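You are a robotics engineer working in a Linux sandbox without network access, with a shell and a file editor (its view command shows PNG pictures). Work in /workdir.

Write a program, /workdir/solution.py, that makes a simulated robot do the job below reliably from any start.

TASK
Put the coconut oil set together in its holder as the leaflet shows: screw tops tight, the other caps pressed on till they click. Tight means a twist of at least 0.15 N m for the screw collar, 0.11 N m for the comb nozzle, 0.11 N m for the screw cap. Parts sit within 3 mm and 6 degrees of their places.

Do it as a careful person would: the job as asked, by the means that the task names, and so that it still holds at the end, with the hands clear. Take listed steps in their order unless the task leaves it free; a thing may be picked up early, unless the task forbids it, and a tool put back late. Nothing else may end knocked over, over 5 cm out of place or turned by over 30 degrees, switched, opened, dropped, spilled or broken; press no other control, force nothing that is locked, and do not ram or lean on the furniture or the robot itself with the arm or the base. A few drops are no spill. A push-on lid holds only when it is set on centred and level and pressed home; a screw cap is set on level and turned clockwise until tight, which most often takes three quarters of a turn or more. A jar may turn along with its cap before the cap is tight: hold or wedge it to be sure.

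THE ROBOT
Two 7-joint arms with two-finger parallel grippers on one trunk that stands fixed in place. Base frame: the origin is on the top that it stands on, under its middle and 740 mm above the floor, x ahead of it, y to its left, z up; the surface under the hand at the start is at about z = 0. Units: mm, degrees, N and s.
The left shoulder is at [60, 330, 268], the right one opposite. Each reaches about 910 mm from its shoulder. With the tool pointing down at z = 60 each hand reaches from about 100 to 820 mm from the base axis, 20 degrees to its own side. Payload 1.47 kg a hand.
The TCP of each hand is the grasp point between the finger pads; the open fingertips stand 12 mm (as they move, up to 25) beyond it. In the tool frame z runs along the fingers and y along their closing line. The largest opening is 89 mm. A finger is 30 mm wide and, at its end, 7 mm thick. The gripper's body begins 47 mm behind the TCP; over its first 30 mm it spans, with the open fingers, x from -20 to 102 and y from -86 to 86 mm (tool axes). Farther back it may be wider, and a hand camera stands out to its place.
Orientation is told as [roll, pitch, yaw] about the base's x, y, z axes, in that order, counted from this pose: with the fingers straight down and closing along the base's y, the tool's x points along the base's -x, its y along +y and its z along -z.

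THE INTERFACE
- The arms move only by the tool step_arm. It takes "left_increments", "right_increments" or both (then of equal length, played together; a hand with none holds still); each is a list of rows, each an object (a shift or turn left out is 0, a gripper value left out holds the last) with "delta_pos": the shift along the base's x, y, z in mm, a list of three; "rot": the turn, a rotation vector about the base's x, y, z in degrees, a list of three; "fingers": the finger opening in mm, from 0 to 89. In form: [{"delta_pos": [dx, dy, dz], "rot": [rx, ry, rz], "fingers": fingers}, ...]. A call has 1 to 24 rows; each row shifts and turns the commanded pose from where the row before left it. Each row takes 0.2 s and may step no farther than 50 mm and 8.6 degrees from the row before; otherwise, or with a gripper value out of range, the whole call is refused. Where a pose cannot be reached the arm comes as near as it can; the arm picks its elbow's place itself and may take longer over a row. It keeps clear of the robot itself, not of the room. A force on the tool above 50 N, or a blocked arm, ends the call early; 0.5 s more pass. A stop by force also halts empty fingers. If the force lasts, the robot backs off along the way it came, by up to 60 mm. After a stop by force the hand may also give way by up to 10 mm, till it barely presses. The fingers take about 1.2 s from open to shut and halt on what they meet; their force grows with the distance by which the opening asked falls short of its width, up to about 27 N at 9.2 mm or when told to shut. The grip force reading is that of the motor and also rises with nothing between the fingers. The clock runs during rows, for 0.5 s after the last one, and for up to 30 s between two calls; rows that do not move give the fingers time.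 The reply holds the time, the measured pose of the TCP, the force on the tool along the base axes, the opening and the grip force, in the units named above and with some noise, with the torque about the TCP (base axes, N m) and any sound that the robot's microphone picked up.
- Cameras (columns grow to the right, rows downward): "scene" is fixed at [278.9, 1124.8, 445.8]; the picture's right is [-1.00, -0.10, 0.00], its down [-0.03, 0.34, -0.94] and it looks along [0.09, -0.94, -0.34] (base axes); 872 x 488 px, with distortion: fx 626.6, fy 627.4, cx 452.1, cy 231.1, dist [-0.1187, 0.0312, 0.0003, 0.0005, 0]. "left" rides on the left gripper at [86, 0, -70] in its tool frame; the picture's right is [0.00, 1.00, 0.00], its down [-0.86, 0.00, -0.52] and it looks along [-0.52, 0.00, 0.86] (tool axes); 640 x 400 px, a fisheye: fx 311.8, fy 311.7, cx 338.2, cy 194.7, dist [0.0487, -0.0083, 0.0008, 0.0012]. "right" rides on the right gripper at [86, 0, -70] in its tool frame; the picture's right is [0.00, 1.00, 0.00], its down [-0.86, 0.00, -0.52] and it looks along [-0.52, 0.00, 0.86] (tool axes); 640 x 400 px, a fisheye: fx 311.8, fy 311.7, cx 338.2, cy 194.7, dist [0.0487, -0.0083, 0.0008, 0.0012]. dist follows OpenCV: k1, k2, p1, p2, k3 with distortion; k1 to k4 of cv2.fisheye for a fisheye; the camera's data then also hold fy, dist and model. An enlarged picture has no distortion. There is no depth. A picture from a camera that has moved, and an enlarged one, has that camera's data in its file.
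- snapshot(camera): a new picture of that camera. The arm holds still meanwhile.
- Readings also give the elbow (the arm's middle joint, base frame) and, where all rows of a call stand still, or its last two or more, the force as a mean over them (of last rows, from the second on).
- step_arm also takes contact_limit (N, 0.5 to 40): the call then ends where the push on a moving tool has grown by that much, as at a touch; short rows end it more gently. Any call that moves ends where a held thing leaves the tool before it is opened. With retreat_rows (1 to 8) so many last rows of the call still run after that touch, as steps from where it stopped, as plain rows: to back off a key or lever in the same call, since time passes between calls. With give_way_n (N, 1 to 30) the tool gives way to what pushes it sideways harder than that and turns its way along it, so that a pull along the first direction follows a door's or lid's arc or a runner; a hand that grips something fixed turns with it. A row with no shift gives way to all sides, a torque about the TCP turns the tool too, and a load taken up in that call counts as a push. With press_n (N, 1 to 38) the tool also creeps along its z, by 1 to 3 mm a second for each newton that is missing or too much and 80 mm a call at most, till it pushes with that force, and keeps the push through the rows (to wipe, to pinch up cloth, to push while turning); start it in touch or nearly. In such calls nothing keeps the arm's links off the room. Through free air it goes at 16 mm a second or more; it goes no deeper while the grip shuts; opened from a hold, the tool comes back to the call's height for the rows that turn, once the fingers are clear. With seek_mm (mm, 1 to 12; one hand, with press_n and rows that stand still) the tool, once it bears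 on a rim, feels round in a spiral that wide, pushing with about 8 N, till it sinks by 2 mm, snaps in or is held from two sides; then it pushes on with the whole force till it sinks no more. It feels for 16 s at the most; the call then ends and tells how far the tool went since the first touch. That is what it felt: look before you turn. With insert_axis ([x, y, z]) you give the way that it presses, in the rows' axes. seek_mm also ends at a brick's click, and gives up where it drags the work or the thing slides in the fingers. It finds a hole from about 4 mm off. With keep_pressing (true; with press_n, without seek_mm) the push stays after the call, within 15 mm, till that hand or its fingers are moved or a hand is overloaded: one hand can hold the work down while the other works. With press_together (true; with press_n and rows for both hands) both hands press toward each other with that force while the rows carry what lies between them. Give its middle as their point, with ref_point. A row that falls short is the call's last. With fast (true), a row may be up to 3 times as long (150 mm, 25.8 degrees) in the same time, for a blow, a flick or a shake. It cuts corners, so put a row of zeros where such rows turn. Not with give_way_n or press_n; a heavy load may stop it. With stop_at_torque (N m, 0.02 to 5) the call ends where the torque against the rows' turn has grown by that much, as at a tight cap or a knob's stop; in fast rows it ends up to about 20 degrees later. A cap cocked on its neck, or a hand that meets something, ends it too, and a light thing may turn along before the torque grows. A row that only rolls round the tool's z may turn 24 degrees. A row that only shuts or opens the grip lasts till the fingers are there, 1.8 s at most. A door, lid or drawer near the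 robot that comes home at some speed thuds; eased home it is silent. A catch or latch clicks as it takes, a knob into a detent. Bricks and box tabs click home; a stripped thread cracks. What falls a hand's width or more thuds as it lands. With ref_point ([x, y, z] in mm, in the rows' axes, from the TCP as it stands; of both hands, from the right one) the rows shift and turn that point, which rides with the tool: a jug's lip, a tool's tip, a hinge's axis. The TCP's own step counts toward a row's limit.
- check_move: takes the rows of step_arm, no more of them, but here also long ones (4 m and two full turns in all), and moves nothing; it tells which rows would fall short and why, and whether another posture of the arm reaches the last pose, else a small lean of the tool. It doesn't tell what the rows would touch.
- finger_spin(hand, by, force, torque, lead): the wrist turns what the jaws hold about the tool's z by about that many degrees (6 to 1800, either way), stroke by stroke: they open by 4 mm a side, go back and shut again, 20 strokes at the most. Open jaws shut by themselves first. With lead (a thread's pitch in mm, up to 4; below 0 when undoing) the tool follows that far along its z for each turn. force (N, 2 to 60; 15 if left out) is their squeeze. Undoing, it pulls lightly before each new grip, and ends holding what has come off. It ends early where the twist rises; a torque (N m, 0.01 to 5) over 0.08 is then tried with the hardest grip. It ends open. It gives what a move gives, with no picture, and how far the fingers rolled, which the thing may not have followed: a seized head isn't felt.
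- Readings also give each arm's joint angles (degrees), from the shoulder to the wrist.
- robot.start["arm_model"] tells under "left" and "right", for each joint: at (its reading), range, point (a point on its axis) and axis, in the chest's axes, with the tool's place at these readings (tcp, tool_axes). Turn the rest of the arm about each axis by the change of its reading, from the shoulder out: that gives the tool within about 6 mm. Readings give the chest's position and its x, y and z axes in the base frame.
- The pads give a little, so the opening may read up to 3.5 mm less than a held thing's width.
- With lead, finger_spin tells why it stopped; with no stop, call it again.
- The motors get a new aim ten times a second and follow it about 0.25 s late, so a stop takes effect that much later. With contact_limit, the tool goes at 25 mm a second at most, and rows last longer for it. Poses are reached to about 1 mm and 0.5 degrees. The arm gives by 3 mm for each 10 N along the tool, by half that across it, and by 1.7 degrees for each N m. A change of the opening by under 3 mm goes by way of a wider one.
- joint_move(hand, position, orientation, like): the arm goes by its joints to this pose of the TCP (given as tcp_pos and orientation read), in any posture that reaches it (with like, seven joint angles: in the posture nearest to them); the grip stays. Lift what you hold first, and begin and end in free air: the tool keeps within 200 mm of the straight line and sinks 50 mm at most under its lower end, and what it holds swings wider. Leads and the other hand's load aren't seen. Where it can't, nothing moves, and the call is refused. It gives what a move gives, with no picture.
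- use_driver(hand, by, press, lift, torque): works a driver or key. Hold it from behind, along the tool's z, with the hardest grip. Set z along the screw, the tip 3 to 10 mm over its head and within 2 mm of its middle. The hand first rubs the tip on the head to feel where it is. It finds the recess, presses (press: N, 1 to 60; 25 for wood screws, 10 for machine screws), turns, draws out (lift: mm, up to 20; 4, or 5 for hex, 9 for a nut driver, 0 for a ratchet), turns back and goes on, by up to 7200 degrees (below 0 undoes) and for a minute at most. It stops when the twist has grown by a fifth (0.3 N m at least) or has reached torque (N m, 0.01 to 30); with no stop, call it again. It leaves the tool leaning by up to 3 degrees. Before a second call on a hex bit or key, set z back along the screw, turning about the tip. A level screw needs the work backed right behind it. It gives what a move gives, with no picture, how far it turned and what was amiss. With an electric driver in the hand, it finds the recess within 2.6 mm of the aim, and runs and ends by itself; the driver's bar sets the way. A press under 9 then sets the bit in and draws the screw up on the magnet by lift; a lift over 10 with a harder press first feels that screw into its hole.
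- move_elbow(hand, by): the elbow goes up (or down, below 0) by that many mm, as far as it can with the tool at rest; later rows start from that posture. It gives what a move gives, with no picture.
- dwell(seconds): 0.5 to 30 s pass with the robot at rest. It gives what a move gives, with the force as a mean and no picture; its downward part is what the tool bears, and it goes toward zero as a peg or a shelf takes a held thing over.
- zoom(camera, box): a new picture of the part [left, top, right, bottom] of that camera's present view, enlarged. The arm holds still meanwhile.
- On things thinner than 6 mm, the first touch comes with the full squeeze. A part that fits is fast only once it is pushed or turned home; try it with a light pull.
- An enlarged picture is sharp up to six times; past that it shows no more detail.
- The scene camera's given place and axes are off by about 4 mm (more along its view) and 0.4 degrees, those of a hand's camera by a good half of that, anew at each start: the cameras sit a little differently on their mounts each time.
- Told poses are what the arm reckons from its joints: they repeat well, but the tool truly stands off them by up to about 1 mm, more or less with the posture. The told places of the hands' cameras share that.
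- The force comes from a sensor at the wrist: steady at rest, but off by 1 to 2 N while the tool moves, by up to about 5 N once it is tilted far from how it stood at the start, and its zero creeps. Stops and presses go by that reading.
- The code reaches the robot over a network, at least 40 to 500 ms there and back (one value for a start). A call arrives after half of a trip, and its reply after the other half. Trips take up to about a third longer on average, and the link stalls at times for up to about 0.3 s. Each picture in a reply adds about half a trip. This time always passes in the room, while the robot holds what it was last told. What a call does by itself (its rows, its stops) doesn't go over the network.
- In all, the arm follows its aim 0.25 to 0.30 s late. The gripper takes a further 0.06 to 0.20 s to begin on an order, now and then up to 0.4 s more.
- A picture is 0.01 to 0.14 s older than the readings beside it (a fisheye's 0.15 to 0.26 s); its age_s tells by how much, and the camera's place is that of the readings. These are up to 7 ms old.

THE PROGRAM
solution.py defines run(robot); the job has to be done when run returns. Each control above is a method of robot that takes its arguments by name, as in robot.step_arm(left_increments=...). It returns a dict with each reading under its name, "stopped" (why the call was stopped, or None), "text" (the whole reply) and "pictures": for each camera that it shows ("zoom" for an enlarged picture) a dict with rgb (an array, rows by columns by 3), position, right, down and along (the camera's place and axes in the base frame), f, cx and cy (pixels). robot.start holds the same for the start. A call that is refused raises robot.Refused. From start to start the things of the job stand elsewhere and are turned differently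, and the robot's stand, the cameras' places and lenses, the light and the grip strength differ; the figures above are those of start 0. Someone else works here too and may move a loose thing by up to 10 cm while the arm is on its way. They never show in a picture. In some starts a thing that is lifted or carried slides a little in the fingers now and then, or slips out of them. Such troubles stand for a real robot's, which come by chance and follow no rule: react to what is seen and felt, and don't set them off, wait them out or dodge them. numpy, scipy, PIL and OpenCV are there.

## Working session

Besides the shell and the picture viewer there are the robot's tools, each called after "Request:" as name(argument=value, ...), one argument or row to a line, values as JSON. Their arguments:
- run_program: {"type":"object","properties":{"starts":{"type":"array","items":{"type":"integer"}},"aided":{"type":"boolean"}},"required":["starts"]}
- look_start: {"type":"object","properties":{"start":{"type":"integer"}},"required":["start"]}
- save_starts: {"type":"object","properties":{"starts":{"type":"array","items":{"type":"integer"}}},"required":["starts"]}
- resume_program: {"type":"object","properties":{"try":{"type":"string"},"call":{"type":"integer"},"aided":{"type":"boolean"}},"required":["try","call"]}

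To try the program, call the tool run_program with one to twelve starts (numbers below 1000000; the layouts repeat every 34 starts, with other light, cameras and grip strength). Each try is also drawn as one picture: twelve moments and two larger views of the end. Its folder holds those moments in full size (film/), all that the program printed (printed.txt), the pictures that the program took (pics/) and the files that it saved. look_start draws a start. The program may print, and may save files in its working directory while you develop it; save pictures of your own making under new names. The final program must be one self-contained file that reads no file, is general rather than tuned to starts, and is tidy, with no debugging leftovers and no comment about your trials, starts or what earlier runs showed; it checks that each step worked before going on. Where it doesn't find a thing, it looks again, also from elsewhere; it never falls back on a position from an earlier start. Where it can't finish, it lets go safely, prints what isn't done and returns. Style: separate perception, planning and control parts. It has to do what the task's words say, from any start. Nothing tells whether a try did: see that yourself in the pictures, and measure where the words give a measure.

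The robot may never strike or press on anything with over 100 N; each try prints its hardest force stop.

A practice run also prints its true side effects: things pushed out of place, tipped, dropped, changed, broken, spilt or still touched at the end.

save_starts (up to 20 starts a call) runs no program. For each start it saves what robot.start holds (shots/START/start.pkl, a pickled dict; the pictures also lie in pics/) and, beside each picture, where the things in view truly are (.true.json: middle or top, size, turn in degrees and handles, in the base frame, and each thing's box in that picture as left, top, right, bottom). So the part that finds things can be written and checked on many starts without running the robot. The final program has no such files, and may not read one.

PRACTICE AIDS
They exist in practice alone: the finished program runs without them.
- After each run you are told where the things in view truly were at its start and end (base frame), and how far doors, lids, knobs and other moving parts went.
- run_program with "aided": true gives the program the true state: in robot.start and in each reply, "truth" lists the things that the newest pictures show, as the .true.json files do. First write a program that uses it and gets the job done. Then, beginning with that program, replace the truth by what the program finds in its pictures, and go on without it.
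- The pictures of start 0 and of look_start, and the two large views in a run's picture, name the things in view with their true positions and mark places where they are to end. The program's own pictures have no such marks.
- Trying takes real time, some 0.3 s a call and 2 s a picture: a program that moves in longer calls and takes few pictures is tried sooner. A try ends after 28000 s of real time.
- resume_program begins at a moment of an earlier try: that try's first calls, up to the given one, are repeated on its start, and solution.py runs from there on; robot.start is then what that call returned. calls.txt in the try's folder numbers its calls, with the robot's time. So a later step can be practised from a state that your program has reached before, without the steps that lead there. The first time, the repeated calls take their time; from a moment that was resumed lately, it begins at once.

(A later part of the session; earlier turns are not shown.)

```bash
cd /workdir && cat src/70_skills.py src/80_job.py
```

```text
PITCH = 3.0
PRESS_FORCES = (8.0, 11.5, 15.0)
TRIAL_OFFSETS = np.array([(0, 0, 0), (0, 0, 0), (0.8, 0, 0), (-0.8, 0, 0), (0, 0.8, 0), (0, -0.8, 0)])


class Skills:
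    """The steps that bring a part from where it is to its seat; each raises Trouble if it does not work."""

    def __init__(self, crew):
        self.crew, self.world, self.planner = crew, crew.world, crew.planner
        self.misses = dict.fromkeys(PARTS, 0)

    def take(self, name, move):
        """Picks a part up."""
        self.crew.arms[move.hand].fingers(PARTS[name].width + SPARE_OPENING)
        with self._hovering(move) as arm:
            self._grip(arm, name, move)
        if not self.crew.load:
            raise Trouble("it slipped out of the fingers")

    def set_down(self, spots):
        """Puts the load on the table, at the first of these spots that will do."""
        hand, name, grip, _ = self.crew.load
        move = first_good(self.planner.set_down(hand, name, grip, spot) for spot in spots)
        if not move:
            raise Trouble("there is no way to set it down")
        with self._hovering(move) as arm:
            self._lower(arm, move.goal, 12, 4)
            self._release(arm)
        pose = self.world.places[name]
        self.world.places[name] = Pose.upright(pose.p * [1, 1, 0], pose.yaw) if is_upright(pose) else pose

    def fit(self, move):
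        """Brings the load to its seat and makes it fast."""
        with self._hovering(move) as arm:
            spot = self._take_aim(arm)
            self._bring_home(arm, move, spot)

    def fasten_again(self, name, move):
        """Takes hold of a part that is on its seat but not known to be fast, and makes it so."""
        self.crew.arms[move.hand].fingers(PARTS[name].width + SPARE_OPENING)
        with self._hovering(move) as arm:
            self._grip(arm, name, move)
            self._bring_home(arm, move, self.world.seat(name).p)

    @contextlib.contextmanager
    def _hovering(self, move):
        """Brings a hand to a move's hover and afterwards, whatever happens, back up."""
        arm = self.crew.arms[move.hand]
        try:
            self.crew.travel(move.hand, move.postures)
        except Trouble:
            self.planner.failures.append(move)
            raise
        try:
            arm.line(move.hover)
            yield arm
        finally:
            for _ in range(2):
                out = self._back_out(arm, move)
                if not arm.play(arm.rows_to(out, out.shifted(move.high.p - move.hover.p), step=25))["stopped"]:
                    break
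            self.crew.check_load()

    @staticmethod
    def _back_out(arm, move):
        """The pose at the hover's height that the tool gets to by the way that it came."""
        way = move.hover.p - move.goal.p
        return arm.aim.shifted(way * max(move.hover.p[2] - arm.aim.p[2], 0) / way[2])

    def _look_at(self, arm, things, covers, margin):
        """A close-up of what can be seen of these (name, pose)."""
        eye = self.crew.eyes[arm.name]
        seen = [pose @ SHAPES[name].outline(pose, eye.camera(), covers, 60)[0] for name, pose in things]
        return eye.look(np.vstack(seen + [things[0][1] @ SHAPES[things[0][0]].corners[-1:]]), margin)

    def _grip(self, arm, name, move):
        """From the hover: finds the part anew, goes down to it and shuts the fingers on it."""
        old, covers = self.world.places[name], self.world.covers([name])
        view = self._look_at(arm, [(name, old)], covers, 12)
        fit = view.track(name, old, covers, 8, 8)
        if fit.support < TRACKED:
            self.world.lose(name, old.p)
            raise Trouble("it is not where it was")
        self.world.places[name], middle = fit.pose, old @ (0, 0, PARTS[name].waist)
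        shift, turned = fit.pose @ (0, 0, PARTS[name].waist) - middle, wrap(bearing(fit.pose) - bearing(old))
        if name == "nozzle" and is_upright(old):
            askew, turned = abs(wrap(fit.pose.yaw - move.goal.yaw, 180)) > 31, 0.0
        else:
            askew = abs(turned) > 8
        if askew or np.linalg.norm(shift) > 6:
            raise Trouble("it stands otherwise than it seemed from afar")
        hover, goal = (pose.turned(UP * turned, middle).shifted(shift) for pose in (move.hover, move.goal))
        arm.line(hover, goal, step=15, contact_limit=8)
        arm.fingers(0)
        if not grips(name, arm.opening):
            arm.fingers(PARTS[name].width + SPARE_OPENING)
            raise Trouble("the fingers did not get it")
        grip = arm.pose.inverse() @ self.world.places.pop(name)
        self.crew.load = Load(arm.name, name, centred(name, grip))

    def _release(self, arm):
        _, name, grip, _ = self.crew.load
        arm.bear(arm.pose, 0)
        self.world.places[name], self.crew.load = arm.pose @ grip, None
        arm.fingers(PARTS[name].width + SPARE_OPENING - 2)

    def _take_aim(self, arm):
        """Measures the load and what it goes onto in one picture; returns where the load's foot has to go."""
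        world, (hand, name, grip, _) = self.world, self.crew.load
        onto, held, seat = PARTS[name].onto, arm.pose @ grip, world.seat(name)
        mouth_at = world.top([onto])
        ring = Cylinder(Pose(seat.p * [1, 1, 0]), PARTS[name].width / 2 + 9, mouth_at - 15, mouth_at + 3).outline()
        view = self.crew.eyes[hand].look(np.vstack([held @ SHAPES[name].corners, ring]), 4)
        fit = view.in_hand(name, held)
        if fit.support < TRACKED or np.linalg.norm(fit.pose.p - held.p) > 1.5:
            self.crew.load = Load(hand, name, arm.pose.inverse() @ view.slid(name, held).pose, name == "pump")
            raise Trouble("it has slid in the fingers")
        self.crew.load = Load(hand, name, arm.pose.inverse() @ fit.pose)
        covers = [(SHAPES[name], fit.pose)]
        target = view.track(onto, world.places[onto], world.covers([onto]) + covers, 5, 2)
        if target.support < TRACKED:
            raise Trouble("its place is not where it was")
        world.move(onto, target.pose)
        if name != "collar":
            return world.seat(name).p
        pump = view.track("pump", world.places["pump"], world.covers(["pump"]) + covers, 2)
        share = (0.5, 0.0, 1.0)[self.misses[name] % 3] * (pump.support > TRACKED)
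        return world.seat(name).p + share * (pump.pose.p - target.pose.p) * [1, 1, 0]

    @staticmethod
    def _lower(arm, goal, slow_from, limit):
        """Goes down to a little past the goal, or till the tool meets something; tells whether it did."""
        slow = Pose(np.r_[goal.p[:2], min(goal.p[2] + slow_from, arm.aim.p[2])], goal.R)
        rows = arm.rows_to(Pose(np.r_[goal.p[:2], arm.aim.p[2]], goal.R), slow, step=4)
        return bool(arm.play(rows + arm.rows_to(goal.shifted(-UP * 3), step=2, start=slow), contact_limit=limit)["stopped"])

    def _height(self, arm):
        """How far the load is over its seat."""
        _, name, grip, _ = self.crew.load
        return (arm.pose @ grip).p[2] - self.world.seat(name).p[2]

    def _bring_home(self, arm, move, spot):
        """Lowers the load onto its seat, makes it fast, lets go of it and looks at it."""
        hand, name, grip, _ = self.crew.load
        part, clicks = PARTS[name], self.crew.link.clicks
        goal = self._insert(arm, spot)
        try:
            if part.how == "press":
                self._press(arm, goal, clicks)
            elif part.how == "screw":
                self._screw(arm)
        finally:
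            self._release(arm)
        if part.how == "press" and self.crew.link.clicks == clicks:
            self._press_from_above(arm, name)
        arm.line(self._back_out(arm, move))
        self._inspect(arm, name)

    def _insert(self, arm, spot):
        """Lowers the load till it bears on its seat, not on a rim; returns the tool pose that has it home."""
        _, name, grip, _ = self.crew.load
        part, yaw = PARTS[name], (arm.pose @ grip).yaw
        if name in POCKETS:
            yaw += wrap(self.world.places["holder"].yaw - yaw, 90)
        offset = turn(UP * arm.pose.yaw) @ TRIAL_OFFSETS[self.misses[name] % len(TRIAL_OFFSETS)]
        goal = Pose.upright(spot + offset, yaw) @ grip.inverse()
        entry = self.world.top(self.world.in_line_with(spot) + [part.onto]) - spot[2] + 3
        if self._height(arm) > entry:
            arm.line(goal.shifted(UP * self._height(arm)), goal.shifted(UP * entry), step=10)
        for _ in range(2):
            self._lower(arm, goal, part.travel + 8, 5 if name in POCKETS else 3)
            if self._height(arm) < part.travel:
                return goal
        if name in POCKETS or self.misses[name] > 1:
            arm.play([{}] * 3, press_n=10, seek_mm=3)
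            if self._height(arm) < part.travel:
                return arm.pose
        self.misses[name] += 1
        raise Trouble("it came down on a rim")

    def _press(self, arm, goal, clicks):
        """Presses the load home by the grip, as hard as that bears."""
        for force in PRESS_FORCES:
            if self.crew.link.clicks == clicks:
                arm.bear(goal, force)

    def _press_from_above(self, arm, name):
        """Presses on a part's top with the shut fingers till it clicks."""
        clicks, top = self.crew.link.clicks, self.world.seat(name) @ (0, 0, SHAPES[name].height)
        goal = Pose(top - arm.aim.R[:, 2] * fingertip(0), arm.aim.R)
        above = goal.shifted(UP * 14)
        arm.line(arm.aim.shifted(UP * (above.p[2] - arm.aim.p[2])), above)
        arm.fingers(0)
        self._lower(arm, goal, 10, 4)
        for force in (12, 18, 25):
            if self.crew.link.clicks == clicks:
                arm.bear(goal, force)
        arm.line(above)
        arm.fingers(PARTS[name].width + SPARE_OPENING)

    def _screw(self, arm):
        """Turns the load clockwise, stroke by stroke, till it is tight."""
        name, idle = self.crew.load.name, arm.twist
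        for _ in range(10):
            stroke, early = self._room_to_turn(arm, 60), self._height(arm) > 3.5
            arm.bear(Pose.tool(self.world.seat(name).p, arm.aim.yaw), 4 if early else 1)
            if arm.roll(stroke, 24 if early else 14, PITCH, stop_at_torque=0.08)["stopped"]:
                if self._tighten(arm, idle + 1.5 * PARTS[name].twist) > idle + 1.25 * PARTS[name].twist:
                    return
        raise Trouble("it does not get tight")

    def _room_to_turn(self, arm, wanted):
        """How far the wrist can turn the load clockwise; takes a new grip further back if that is less than wanted."""
        hand, name, grip, _ = self.crew.load
        ahead, back = self.planner.roll_range(hand, name, arm.q, self.crew.solids(other_hand(hand)))
        if ahead >= wanted:
            return ahead
        if name == "nozzle":
            back = clear_of_comb((arm.pose @ grip).yaw - arm.pose.yaw, back)
        if ahead + back < 18:
            raise Trouble("the wrist has no room to turn it")
        if back > 0:
            arm.bear(arm.pose, 0)
            held = Pose.upright(np.r_[self.world.seat(name).p[:2], (arm.pose @ grip).p[2]], (arm.pose @ grip).yaw)
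            arm.fingers(regrip_opening(name))
            arm.play(arm.rows_to(Pose.tool(np.r_[held.p[:2], arm.aim.p[2]], arm.aim.yaw)))
            arm.roll(-back)
            arm.fingers(0)
            self.crew.load = Load(hand, name, arm.pose.inverse() @ held)
        return ahead + back

    def _tighten(self, arm, enough):
        """Turns on in small steps till the twist is enough or no longer grows; returns the greatest twist."""
        steps, twists = min(self._room_to_turn(arm, 36) / 3, 20), [arm.twist]
        while twists[-1] < enough and len(twists) <= steps:
            arm.roll(3)
            twists.append(arm.twist)
        arm.roll(-2)
        return max(twists)

    def _inspect(self, arm, name):
        """Makes sure by sight that a part is home."""
        seat = Pose.upright(self.world.seat(name).p, self.world.places[name].yaw)
        covers = self.world.covers([name])
        view = self._look_at(arm, [(name, seat)], covers, 10)
        fit = view.seated(name, seat, covers)
        if fit.support < 0.7 * TRACKED:
            self.world.lose(name, seat.p)
            raise Trouble("it is not to be seen on its seat")
        self.world.places[name] = fit.pose
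        if fit.pose.p[2] > seat.p[2] + 3:
            raise Trouble("it stands too high")
        self.world.places[name] = seat


# ======================================================================================
# The job
# ======================================================================================

ATTEMPTS = 10
THINGS = ("holder", "block", "pump", "brown", "white", "blue", "nozzle", "hood", "collar", "tip", "button", "roller", "cap")


class Job:
    """Fits the parts one after the other, in the leaflet's order."""

    def __init__(self, robot):
        self.crew = Crew(robot)
        self.world, self.planner = self.crew.world, self.crew.planner
        self.scout, self.skills = Scout(self.crew), Skills(self.crew)

    def look_round(self):
        self.scout.find_leaflet(self.crew.first_views)
        self.crew.wake()
        self.scout.search(THINGS, self.crew.first_views)

    def put_on(self, name):
        """Gets one part home; tells whether that worked."""
        for _ in range(ATTEMPTS):
            try:
                if self._advance(name):
                    return True
            except Trouble as trouble:
                print(f"{PARTS[name].title}: {trouble}")
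                self.crew.check_load()
        return False

    def _advance(self, name):
        """Takes a part one leg further; tells whether it is home."""
        crew, world = self.crew, self.world
        self._find(PARTS[name].onto)
        if not crew.load:
            self._find(name)
            if world.is_over_its_seat(name):
                self.skills.fasten_again(name, needed(self.planner.regrip(name)))
                return True
            leg = needed(self.planner.leg(name))
            self.skills.take(name, leg.pick)
            if leg.spot is not None:
                self.skills.set_down([leg.spot, *self.planner.free_spots(name, leg.pick.goal.p, leg.pick.hand)[:5]])
                return False
        move = crew.load.firm and self.planner.fit(crew.load.hand, name, crew.load.grip)
        if move:
            self.skills.fit(move)
        else:
            self._unload()
        return bool(move)

    def _find(self, name):
        if name not in self.world.places:
            missing = [name] + ["block"] * (name == "pump" and "block" not in self.world.places)
            self.scout.search(missing[::-1], near=self.world.lost_near.get(name), fallen=name in self.world.lost_near)
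        if name not in self.world.places:
            raise Trouble(f"the {PARTS[name].title if name in PARTS else name} is not to be found")

    def _unload(self):
        hand, name, _, _ = self.crew.load
        self.skills.set_down(self.planner.free_spots(name, self.crew.arms[hand].pose.p, hand)[:6])

    def finish(self):
        """Puts down what is still held, and takes the hands away."""
        with contextlib.suppress(Trouble):
            if self.crew.load:
                self._unload()
        for hand in HANDS:
            with contextlib.suppress(Trouble):
                self.crew.retire(hand)


def needed(plan):
    if not plan:
        raise Trouble("no arm can get at it")
    return plan


def run(robot):
    to_do = list(PARTS)
    try:
        job = Job(robot)
        job.look_round()
        while to_do and job.put_on(to_do[0]):
            to_do.pop(0)
        job.finish()
    except Trouble as trouble:
        print(trouble)
    print("Not done: " + ", ".join(PARTS[name].title for name in to_do) if to_do else "The set is put together.")
```

```bash
cd /workdir && cat src/00_head.py src/25_parts.py src/34_shapes.py src/35_things.py src/36_fitting.py src/42_closeups.py
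```

```text
"""Puts the coconut oil set together in its holder."""

import contextlib
import copy
import functools
import itertools
from typing import NamedTuple

import cv2
import numpy as np
from scipy import ndimage
from scipy.optimize import least_squares, minimize
from scipy.spatial import ConvexHull
from scipy.spatial.transform import Rotation


class Trouble(Exception):
    """A step did not work; the caller may try it again."""


class Refusal(Trouble):
    """The robot would not carry out a call, and nothing has moved."""


# ======================================================================================
# The set
# ======================================================================================

class Part(NamedTuple):
    """One part of the set. Heights count from a part's foot, along its axis."""

    title: str
    onto: str           # what it is fitted to
    how: str            # "set", "press" or "screw"
    seat: float         # the height of its foot over that thing's foot when it is home
    travel: float       # how far above its seat it may first bear, once it has found its way
    width: float        # between the fingers
    reach: float        # the height that the fingertips go down to
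    waist: float        # the height at which it is gripped when it lies
    twist: float = 0.0  # what counts as tight, in N m


PARTS = {
    "brown": Part("brown bottle", "holder", "set", 8, 2.5, 42, 48, 42),
    "white": Part("white bottle", "holder", "set", 8, 2.5, 36, 55, 52),
    "blue": Part("blue bottle", "holder", "set", 8, 2.5, 28, 36, 38),
    "pump": Part("pump", "brown", "set", 29.7, 2.5, 12, 62.5, 66),
    "roller": Part("roller ball insert", "blue", "press", 66, 3.5, 15, 7.5, 11),
    "cap": Part("screw cap", "blue", "screw", 60.3, 9.0, 23, 8, 21, 0.11),
    "collar": Part("screw collar", "brown", "screw", 76.5, 9.0, 27, 3, 9, 0.15),
    "nozzle": Part("comb nozzle", "white", "screw", 87, 9.0, 27, 4, 8, 0.11),
    "tip": Part("tip cap", "nozzle", "press", 62, 4.0, 13, 3, 11),
    "button": Part("pump button", "pump", "press", 75.5, 4.0, 16, 3, 11),
    "hood": Part("pump hood", "collar", "press", 15.5, 3.0, 26, 12, 25),
}


# ======================================================================================
# Perception: shapes and their edges
# ======================================================================================

ROUND = 48


def circle(radius, z):
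    angles = np.linspace(0, 2 * np.pi, ROUND, endpoint=False)
    return np.c_[radius * np.cos(angles), radius * np.sin(angles), np.full(ROUND, z)]


def rectangle(x, y, z, rounding=0.0):
    """A ring of corners; x and y are (from, to)."""
    corners = []
    for k, (cx, cy) in enumerate(((x[1], y[1]), (x[0], y[1]), (x[0], y[0]), (x[1], y[0]))):
        middle = np.array([cx, cy, z]) - rounding * np.sqrt(2) * level(90 * k + 45)
        corners += [middle + rounding * level(90 * k + a) for a in (np.linspace(0, 90, 5) if rounding else (0,))]
    return np.array(corners)


def lathe(*profile):
    """A convex solid of revolution from (radius, height) pairs, bottom first."""
    return Piece([circle(r, z) for r, z in profile])


def cuboid(x, y, z, creases=True):
    return Piece([rectangle(x, y, height) for height in z], creases)


class Piece:
    """A convex solid spanned by rings of corners, with its edges and the faces beside them."""

    def __init__(self, rings, creases=True):
        self.rings = rings = np.array(rings, float)
        after = np.roll(rings, -1, 1)
        sides = unit(np.cross(after[1:] - rings[:-1], rings[1:] - after[:-1]))
        ends = [unit(np.cross(rings[k], after[k]).sum(0)) * sign for k, sign in ((0, -1), (-1, 1))]
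        faces = np.concatenate([np.broadcast_to(ends[0], rings[:1].shape), sides, np.broadcast_to(ends[1], rings[:1].shape)])
        self.edges = np.concatenate([np.stack([rings, after, faces[:-1], faces[1:]], 2),
                                     np.stack([rings[:-1], rings[1:], np.roll(sides, 1, 1), sides], 2)]).reshape(-1, 4, 3)
        self.sharp = creases & ((self.edges[:, 2] * self.edges[:, 3]).sum(1) < 0.8)
        self.normals = np.vstack([sides.reshape(-1, 3), ends])
        self.offsets = (self.normals * np.vstack([rings[:-1].reshape(-1, 3), rings[0, 0], rings[-1, 0]])).sum(1)
        self.middle = (rings.max((0, 1)) + rings.min((0, 1))) / 2
        self.reach = np.linalg.norm(rings - self.middle, axis=2).max()

    def solid(self, pose, pad):
        """The cylinder or the hull that stands for the piece as an obstacle."""
        corners = self.rings.reshape(-1, 3)
        low, high = corners.min(0), corners.max(0)
        if self.rings.shape[1] == ROUND:
            return Cylinder(pose, high[0], low[2], high[2], pad)
        if self.rings.shape[1] == 4 and np.ptp(self.rings[..., :2], axis=0).any():
            return Hull(pose @ corners, pad)
        return Box(pose @ Pose([*self.middle[:2], low[2]]), high - low, pad)

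    def hides(self, points, eye, grown):
        hidden = segment_distance(self.middle, points, eye) < self.reach + 2 * max(grown, 0)
        outside = points[hidden] @ self.normals.T - self.offsets - grown
        change = (eye - points[hidden]) @ self.normals.T
        crossing = -outside / np.where(np.abs(change) < 1e-9, 1e-9, change)
        enters = np.where(change < 0, crossing, 0).max(1, initial=0)
        hidden[hidden] = enters < np.where(change >= 0, crossing, 1).min(1, initial=1)
        return hidden


class Shape:
    """Convex pieces, and lines that lie on their faces: (corners, the face's normal) each."""

    def __init__(self, pieces, lines=()):
        self.pieces = pieces
        marks = [np.stack(np.broadcast_arrays(corners[:-1], corners[1:], normal, normal), 1) for corners, normal in lines]
        self.edges = np.concatenate([piece.edges for piece in pieces] + marks)
        self.sharp = np.concatenate([piece.sharp for piece in pieces] + [np.ones(len(m), bool) for m in marks])
        self.corners = np.vstack([piece.rings.reshape(-1, 3) for piece in pieces])
        self.middle = (self.corners.max(0) + self.corners.min(0)) / 2
        self.height = self.corners[:, 2].max()

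    def hides(self, pose, points, eye, grown):
        """Which points the shape, at this pose and grown by so much, hides from the eye."""
        back = pose.inverse()
        points, eye = back @ points, back @ eye
        return np.any([piece.hides(points, eye, grown) for piece in self.pieces], 0)

    def outline(self, pose, picture, covers=(), count=300):
        """Points on the edges that the picture should show, and the edges' directions, in the shape's frame."""
        eye = pose.inverse() @ picture.pose.p
        a, b, one, other = np.moveaxis(self.edges, 1, 0)
        sight = unit(eye - a)
        facing = np.stack([(one * sight).sum(1), (other * sight).sum(1)])
        shown = (facing.prod(0) < 0) | (self.sharp & (facing.min(0) > 0.08))
        a, b = a[shown], b[shown]
        lengths = np.r_[0, np.cumsum(np.linalg.norm(np.cross(b - a, sight[shown]), axis=1) / np.linalg.norm(eye - a, axis=1))]
        at = np.interp((np.arange(8 * count) + 0.5) / (8 * count) * lengths[-1], lengths, np.arange(len(lengths)))
        index = np.minimum(at.astype(int), len(a) - 1)
        points = a[index] + (at - index)[:, None] * (b - a)[index]
        seen = np.flatnonzero(picture.inside(picture.project(pose @ points), 3))
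        seen = seen[::max(1, len(seen) // count)]
        seen = seen[~self.hides(Pose(), points[seen], eye, -0.1)]
        for shape, place in covers:
            seen = seen[~shape.hides(place, pose @ points[seen], picture.pose.p, 0.3)]
        return points[seen], unit(b - a)[index[seen]]


def loop(corners, normal=UP):
    return np.vstack([corners, corners[:1]]), np.array(normal, float)


@functools.lru_cache(maxsize=64)
def finger_shape(opening):
    """The fingers' ends as the hand camera sees them, in the tool frame."""
    tip, half, pieces = np.sqrt(55.9 ** 2 - (opening / 2 - 8.5) ** 2) - 30.2, opening / 2, []
    for side in (-1, 1):
        for width, end, layer, chamfer in ((15.7, -2.0, (0.13, 2.2), 2.75), (16.4, -0.73, (2.1, 6.9), 2.75),
                                           (8.3, -12.44, (6.0, 13.87), 0.01)):
            y = sorted(side * (half + v) for v in layer)
            pieces.append(Piece([rectangle((-x, x), y, tip + z) for x, z in
                                 ((width, -38), (width, end - chamfer), (width - chamfer, end))], creases=False))
    return Shape(pieces)


@functools.lru_cache(maxsize=64)
def knuckle_shape(opening):
    """What else of the gripper hides things from the hand camera, in the tool frame."""
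    tip, half = fingertip(opening), opening / 2
    pieces = [cuboid((-21, 21), (-52, 52), (-130, PALM + 1))]
    for side in (-1, 1):
        spans = ((-75, (8, 90)), (tip - 58, (max(half - 16, 4), half + 36)), (tip - 37, (half, half + 20)))
        pieces.append(Piece([rectangle((-17, 18), sorted(side * v for v in y), z) for z, y in spans[::2]]))
    return Shape(pieces)


def hand_covers(tool, opening):
    """The parts of a hand that hide things from its own camera, each with its pose."""
    return [(finger_shape(round(opening, 1)), tool), (knuckle_shape(round(opening, 1)), tool)]


def outlines_of(covers):
    return [pose @ piece.rings.reshape(-1, 3) for shape, pose in covers for piece in shape.pieces]


def bottle_shape(width, shoulder, neck, bore, label):
    half, top, bend = width / 2, shoulder + 14, 3.9
    rings = [(bend * np.sin(a), bend - bend * np.cos(a)) for a in np.linspace(0.2, np.pi / 2, 4)]
    rings += [(r, shoulder - z) for r, z in rings[::-1]]
    body = Piece([rectangle(*[(bend - r - half, half + r - bend)] * 2, z, r) for r, z in rings])
    reach, low = label
    stripes = [(turn(UP * a) @ [[half + 0.3] * 2, [-reach, reach], [low + z] * 2]).T for a in range(0, 360, 90)
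               for z in (0, 2.4, 27.6, 30)]
    return Shape([body, lathe((neck, shoulder - 1), (neck, top))],
                 [loop(circle(bore, top))] + [(ends, unit(ends.sum(0) * [1, 1, 0])) for ends in stripes])


def rounded(radius, height, rounding):
    """The profile of a cylinder whose top edge is rounded."""
    return [(radius, 0)] + [(radius - rounding * (1 - np.cos(a)), height - rounding * (1 - np.sin(a)))
                            for a in np.linspace(0, np.pi / 2, 5)]


def mouth(radius):
    """The rim of the opening in a part's underside."""
    return loop(circle(radius, 0), -UP)


POCKETS = {"brown": (-82.25, 43.55), "white": (0.0, 37.55), "blue": (78.2, 29.55)}
BLOCK_HOLES = (Pose((-26, 0, 8)), Pose((26, 0, 8)))
SHAPES = {
    "leaflet": Shape([Piece([rectangle((-210, 210), (-97, -94), 2), rectangle((-210, 210), (52, 55), 264)], creases=False),
                      Piece([rectangle((-205, 205), (-80, 97), 0), rectangle((-150, 150), (45, 55), 230)], creases=False)]),
    "block": Shape([cuboid((-50.1, 50.1), (-20, 20), (4, 66)), cuboid((-55.2, 55.2), (-28, 28), (0, 4.5))],
                   [loop(circle(5.7, 66) + hole.p * [1, 0, 0]) for hole in BLOCK_HOLES]),
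    "holder": Shape([cuboid((-125, 125), (-40, 40), (0, 32))],
                    [loop(rectangle((x - w / 2, x + w / 2), (-w / 2, w / 2), 32)) for x, w in POCKETS.values()]),
    "brown": bottle_shape(42, 74, 9.35, 7.15, (17, 36.8)),
    "white": bottle_shape(36, 84, 9.35, 7.15, (14.5, 46.8)),
    "blue": bottle_shape(28, 58, 7.35, 5.15, (11.4, 23.8)),
    "pump": Shape([lathe((1.55, 0), (1.55, 33)), lathe((1.55, 32), (4.45, 38), (4.45, 58)), lathe((9.55, 58), (9.55, 59.5)),
                   lathe((6.2, 59), (5.3, 71.5)), lathe((2, 71), (2, 82.4), (1.4, 83))]),
    "roller": Shape([lathe((3.9, 0), (4.75, 0.85), (4.75, 6.5)), lathe((7.42, 6), (7.42, 14.1), (5.0, 16.6)),
                     lathe((5, 15), (4.3, 16.6), (2.5, 18.3), (0.5, 19))]),
    "collar": Shape([lathe((13.1, 0), (13.1, 14.9)), lathe((10.55, 14), (10.55, 19.9), (9.57, 21))],
                    [loop(circle(6.87, 21)), mouth(10.6)]),
    "nozzle": Shape([lathe((13.48, 0), (13.48, 13.9), (5.45, 19.85)), lathe((5.45, 19.8), (4.5, 62)),
                     lathe((2.8, 61), (2.8, 70.5), (1.85, 72)), cuboid((4, 20.5), (-0.7, 0.7), (24.5, 56), creases=False)],
                    [mouth(10.6)]),
    "cap": Shape([lathe(*rounded(11.5, 29, 1.3))], [mouth(8.5)]),
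    "tip": Shape([lathe(*rounded(6.35, 16, 1.4))], [mouth(3.2)]),
    "button": Shape([lathe(*rounded(7.9, 16, 0.95))], [mouth(2.3)]),
    "hood": Shape([lathe(*rounded(13.15, 34, 1.05))], [mouth(10.7)]),
}


# ======================================================================================
# Perception: fitting a shape to the edges in pictures
# ======================================================================================

class Fit:
    """A pose found in pictures, and the share of the shape's edges that they bear out."""

    def __init__(self, pose, support=0.0, count=0):
        self.pose, self.support, self.count = pose, support, count


class Fitter:
    """Fits one shape; `views` pairs each picture with the (shape, pose) of what may cover it.

    A change of pose has six numbers: a shift in mm and a turn in degrees about the shape's middle,
    both in `axes`. `slack` tells how large each of them may be; 0 fixes it.
    """

    def __init__(self, shape, views, axes=np.eye(3)):
        self.shape, self.views, self.axes = shape, views, axes

    def changed(self, pose, change):
        return pose.turned(self.axes @ change[3:], pose @ self.shape.middle).shifted(self.axes @ change[:3])

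    def edges(self, pose, count):
        """For each view: the picture, the points on the edges, their pixels and the normals there."""
        for picture, covers in self.views:
            points, along = self.shape.outline(pose, picture, covers, count)
            if len(points):
                pixels = picture.project(pose @ points)
                tangent = unit(picture.project(pose @ (points + 0.1 * along)) - pixels)
                yield picture, pose @ points, pixels, tangent[:, ::-1] * [1, -1]

    def search(self, pose, slack, step, keep=3):
        """The best few poses on a grid whose steps move the shape by about `step` mm."""
        middle = pose @ self.shape.middle
        arm = np.linalg.norm(self.shape.corners - self.shape.middle, axis=1).mean()
        steps = np.r_[[step] * 3, [np.degrees(step / arm)] * 3]
        grid = np.stack(np.meshgrid(*[np.arange(-n, n + 1) * s for n, s in zip(np.round(slack / steps), steps)],
                                    indexing="ij"), -1)
        changes = grid.reshape(-1, 6)
        rotations = turn(changes[:, 3:] @ self.axes.T).astype(np.float32)
        centres = (middle + changes[:, :3] @ self.axes.T).astype(np.float32)
        score = np.zeros(len(changes))
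        for picture, points, _, normals in self.edges(pose, 130):
            blur = step * picture.focus[0] / np.linalg.norm(middle - picture.pose.p)
            moved = (points - middle).astype(np.float32) @ rotations.transpose(0, 2, 1) + centres[:, None]
            score += picture.edginess(picture.project(moved), normals, blur).sum(1)
        score = score.reshape(grid.shape[:-1])
        peaks = np.flatnonzero(score == ndimage.maximum_filter(score, 3))
        return [self.changed(pose, changes[i]) for i in peaks[np.argsort(-score.ravel()[peaks])][:keep]]

    def refine(self, pose, slack, reach, prior=None):
        """Draws the shape onto the edges that lie within about `reach` mm."""
        free, prior = np.asarray(slack) > 0, prior or pose
        weights = 1 / np.asarray(slack, float)[free]
        support = count = 0
        for share in (1, 1, 0.6, 0.4, 0.25, 0.15, 0.1):
            middle = pose @ self.shape.middle
            spent = np.r_[(middle - prior @ self.shape.middle) @ self.axes, turn_vector(pose.R @ prior.R.T) @ self.axes]
            rows, misses, support, count = [np.diag(weights)], [-spent[free] * weights], 0, 0
            for picture, points, pixels, normals in self.edges(pose, 300):
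                scale = picture.focus[0] / np.linalg.norm(middle - picture.pose.p)
                width = max(share * reach * scale, 1.2)
                offsets, strength = picture.edges_near(pixels, normals, width)
                pull = np.stack([((picture.project(points + 0.05 * axis) - pixels) * normals).sum(1) / 0.05
                                 for axis in self.axes.T], 1)
                J = np.c_[pull, np.radians(np.cross((points - middle) @ self.axes, pull))][:, free]
                trust = np.sqrt(strength) / (1 + (offsets / width) ** 2) / (2 * width)
                rows.append(J * trust[:, None])
                misses.append(offsets * trust)
                support += (strength * np.exp(-(offsets / max(0.2 * scale, 1.2)) ** 2 / 2)).sum()
                count += len(points)
            change = np.zeros(6)
            change[free] = np.linalg.lstsq(np.vstack(rows), np.concatenate(misses), rcond=None)[0]
            pose = self.changed(pose, change)
        return Fit(pose, support / max(count, 1), count)

    def find(self, pose, span, step, slack=None, keep=3):
        """Searches within `span` of the pose and refines what it finds."""
        span = np.array(span, float)
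        slack = span if slack is None else np.array(slack, float)
        fits = [self.refine(found, slack, 1.2 * step, pose) for found in self.search(pose, span, step, keep)]
        return max(fits, key=lambda fit: fit.support)


# ======================================================================================
# Perception: telling and measuring things in enlarged pictures
# ======================================================================================

LEAST_SUPPORT = 0.42
TRACKED = 0.33
LEAST_COLOUR = 0.2
YAW_PERIODS = {"holder": 360, "block": 180, "brown": 90, "white": 90, "blue": 90}
LYING_TILTS = {"pump": (97.9, 72.2), "nozzle": (100.6,)}
STANDS_ON_ITS_HEAD = ("cap", "collar", "tip", "button", "hood")


def on_table(name, middle, attitude):
    """The pose of a thing that rests on the table in this attitude."""
    pose = Pose(middle - attitude @ SHAPES[name].middle, attitude)
    return pose.shifted(-UP * (pose @ SHAPES[name].corners)[:, 2].min())


class CloseUp:
    """An enlarged picture from a hand's camera; shifts are reckoned in the level axes of that hand."""

    def __init__(self, picture, tint, tool, opening):
        self.picture, self.tint, self.tool = picture, tint, tool
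        self.hand = hand_covers(tool, opening)
        self.axes = turn(UP * heading(np.cross(tool.R[:, 1], -UP)))

    def in_view(self, covers):
        """The hand, and those of the covers that may be in the picture."""
        spans = [self.picture.project(pose @ shape.corners[::3]) for shape, pose in covers]
        size = self.picture.width, self.picture.height
        return self.hand + [cover for cover, span in zip(covers, spans) if (span.max(0) > -30).all() and (span.min(0) - 30 < size).all()]

    def fitter(self, name, covers, axes=None):
        return Fitter(SHAPES[name], [(self.picture, self.in_view(covers))], self.axes if axes is None else axes)

    def colour_at(self, points, colour):
        pixels = self.picture.project(points).astype(np.float32)[None]
        patch = cv2.remap(cv2.blur(self.picture.rgb, (3, 3)), pixels, None, cv2.INTER_LINEAR, borderMode=cv2.BORDER_REPLICATE)
        return likeness(log_tints(patch[0]) - self.tint, colour)

    def colour_share(self, name, pose, covers):
        """How much of a thing's inside, as seen, has its colour."""
        rim = SHAPES[name].outline(pose, self.picture, self.in_view(covers), 120)[0]
        if not len(rim):
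            return 0.0
        core = np.outer(np.clip(rim[:, 2], 3, SHAPES[name].height - 3), UP)
        return float(self.colour_at(pose @ (0.6 * rim + 0.4 * core), TEMPLATES[name].colour).mean())

    def bears_out(self, name, fit, covers):
        """The bottles are told by their size, and the mirror-like cap has no colour; the rest need theirs."""
        return (fit.support > LEAST_SUPPORT and fit.count > 60
                and (name in (*POCKETS, "cap") or self.colour_share(name, fit.pose, covers) > LEAST_COLOUR))

    def comb_turned(self, pose):
        """The nozzle's pose, turned about its axis to where its teeth are seen: against the ground, or as stripes."""
        picture, eye = self.picture, self.picture.pose.p
        stem = Shape(SHAPES["nozzle"].pieces[:3])
        teeth = np.array([(x, 0, z) for x in np.linspace(6.5, 22, 9) for z in np.linspace(26, 55, 16)])
        stripes = np.array([cv2.dilate(edges, np.ones((5, 5))) for edges in picture.directed_edges])

        def evidence(turned):
            points = turned @ teeth
            pixels = picture.project(points)
            along, upward = (picture.project(points + axis) - pixels for axis in (turned.R[:, 0], turned.R[:, 2]))
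            area = np.abs(along[:, 0] * upward[:, 1] - along[:, 1] * upward[:, 0]) / np.square(along).sum(1).max() + 0.1
            seen = picture.inside(pixels) & ~np.any([shape.hides(place, points, eye, 0.3) for shape, place in self.hand + [(stem, pose)]], 0)
            column, row = np.round(pixels * seen[:, None]).astype(int).T
            striped = stripes[np.round(heading(along) / 22.5 + 4).astype(int) % 8, row, column]
            free = ~stem.hides(pose, eye + 1.5 * (points - eye), eye, 0.5)
            cue = self.colour_at(points, "green") * np.where(free, 0.6 + 0.4 * striped, striped) - 0.3
            return (seen * np.sqrt(area) * cue * np.linalg.norm(along, axis=1) * np.where(teeth[:, 0] < 21, 1, -1)).sum()

        return max((pose @ Pose.upright((0, 0, 0), yaw) for yaw in range(0, 360, 4)), key=evidence)

    def track(self, name, pose, covers, reach, turn_by=0.0):
        """The fit of a thing that stands or lies within `reach` mm and `turn_by` degrees of this pose."""
        turn_by = turn_by if name in YAW_PERIODS or 20 < pose.tilt < 160 else 0.0
        step = max(0.6, reach / 9, np.ptp(SHAPES[name].corners) / 150)
        fitter, span = self.fitter(name, covers), (reach, reach, 0, 0, 0, turn_by)
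        fit = fitter.find(pose, span, step)
        if name == "nozzle" and fit.support > LEAST_SUPPORT / 2:
            fit = fitter.refine(self.comb_turned(fit.pose), span, step)
        return fit

    def in_hand(self, name, pose):
        """The fit of a held part that is taken not to have slid or tilted in the fingers."""
        return self.fitter(name, []).find(pose, (3, 1, 0, 0, 0, 0), 0.6, (3, 1, 0, 0, 0, name in POCKETS))

    def slid(self, name, pose):
        """The fit of a held part that may have slid or tilted between the fingers."""
        return self.fitter(name, []).find(pose, (8, 0, 10, 0, 20, 0), 1.0, (6, 1, 8, 1, 15, name in POCKETS))

    def seated(self, name, seat, covers):
        """The fit of a part that stands on its seat or somewhat higher."""
        return self.fitter(name, covers).find(seat, (1.2, 1.2, 8, 0, 0, 0), 0.6, (1, 1, 8, 0, 0, name in POCKETS))

    def identify(self, name, guess, covers, fallen=False):
        """The pose of the thing if it stands near the guess, or has `fallen` there; else None."""
        if name in ("holder", "block"):
            fits = [self.track(name, guess @ Pose.upright((0, 0, 0), yaw), covers, 16, 8) for yaw in range(0, YAW_PERIODS[name], 180)]
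        else:
            fits = [self.track(name, Pose.upright(guess.p, yaw), covers, 14, 15) for yaw in range(0, YAW_PERIODS.get(name, 1), 30)]
        if fallen:
            attitudes = [turn(UP * yaw) @ turn([0, tilt, 0]) for tilt in LYING_TILTS.get(name, (90,)) for yaw in range(0, 360, 30)]
            attitudes += [turn([0, 180, 0])] * (name in STANDS_ON_ITS_HEAD)
            fits += [self.track(name, on_table(name, guess.p, attitude), covers, 10 + SHAPES[name].height / 3, 15) for attitude in attitudes]
        fit = max(fits, key=lambda fit: fit.support)
        return fit.pose if self.bears_out(name, fit, covers) else None
```

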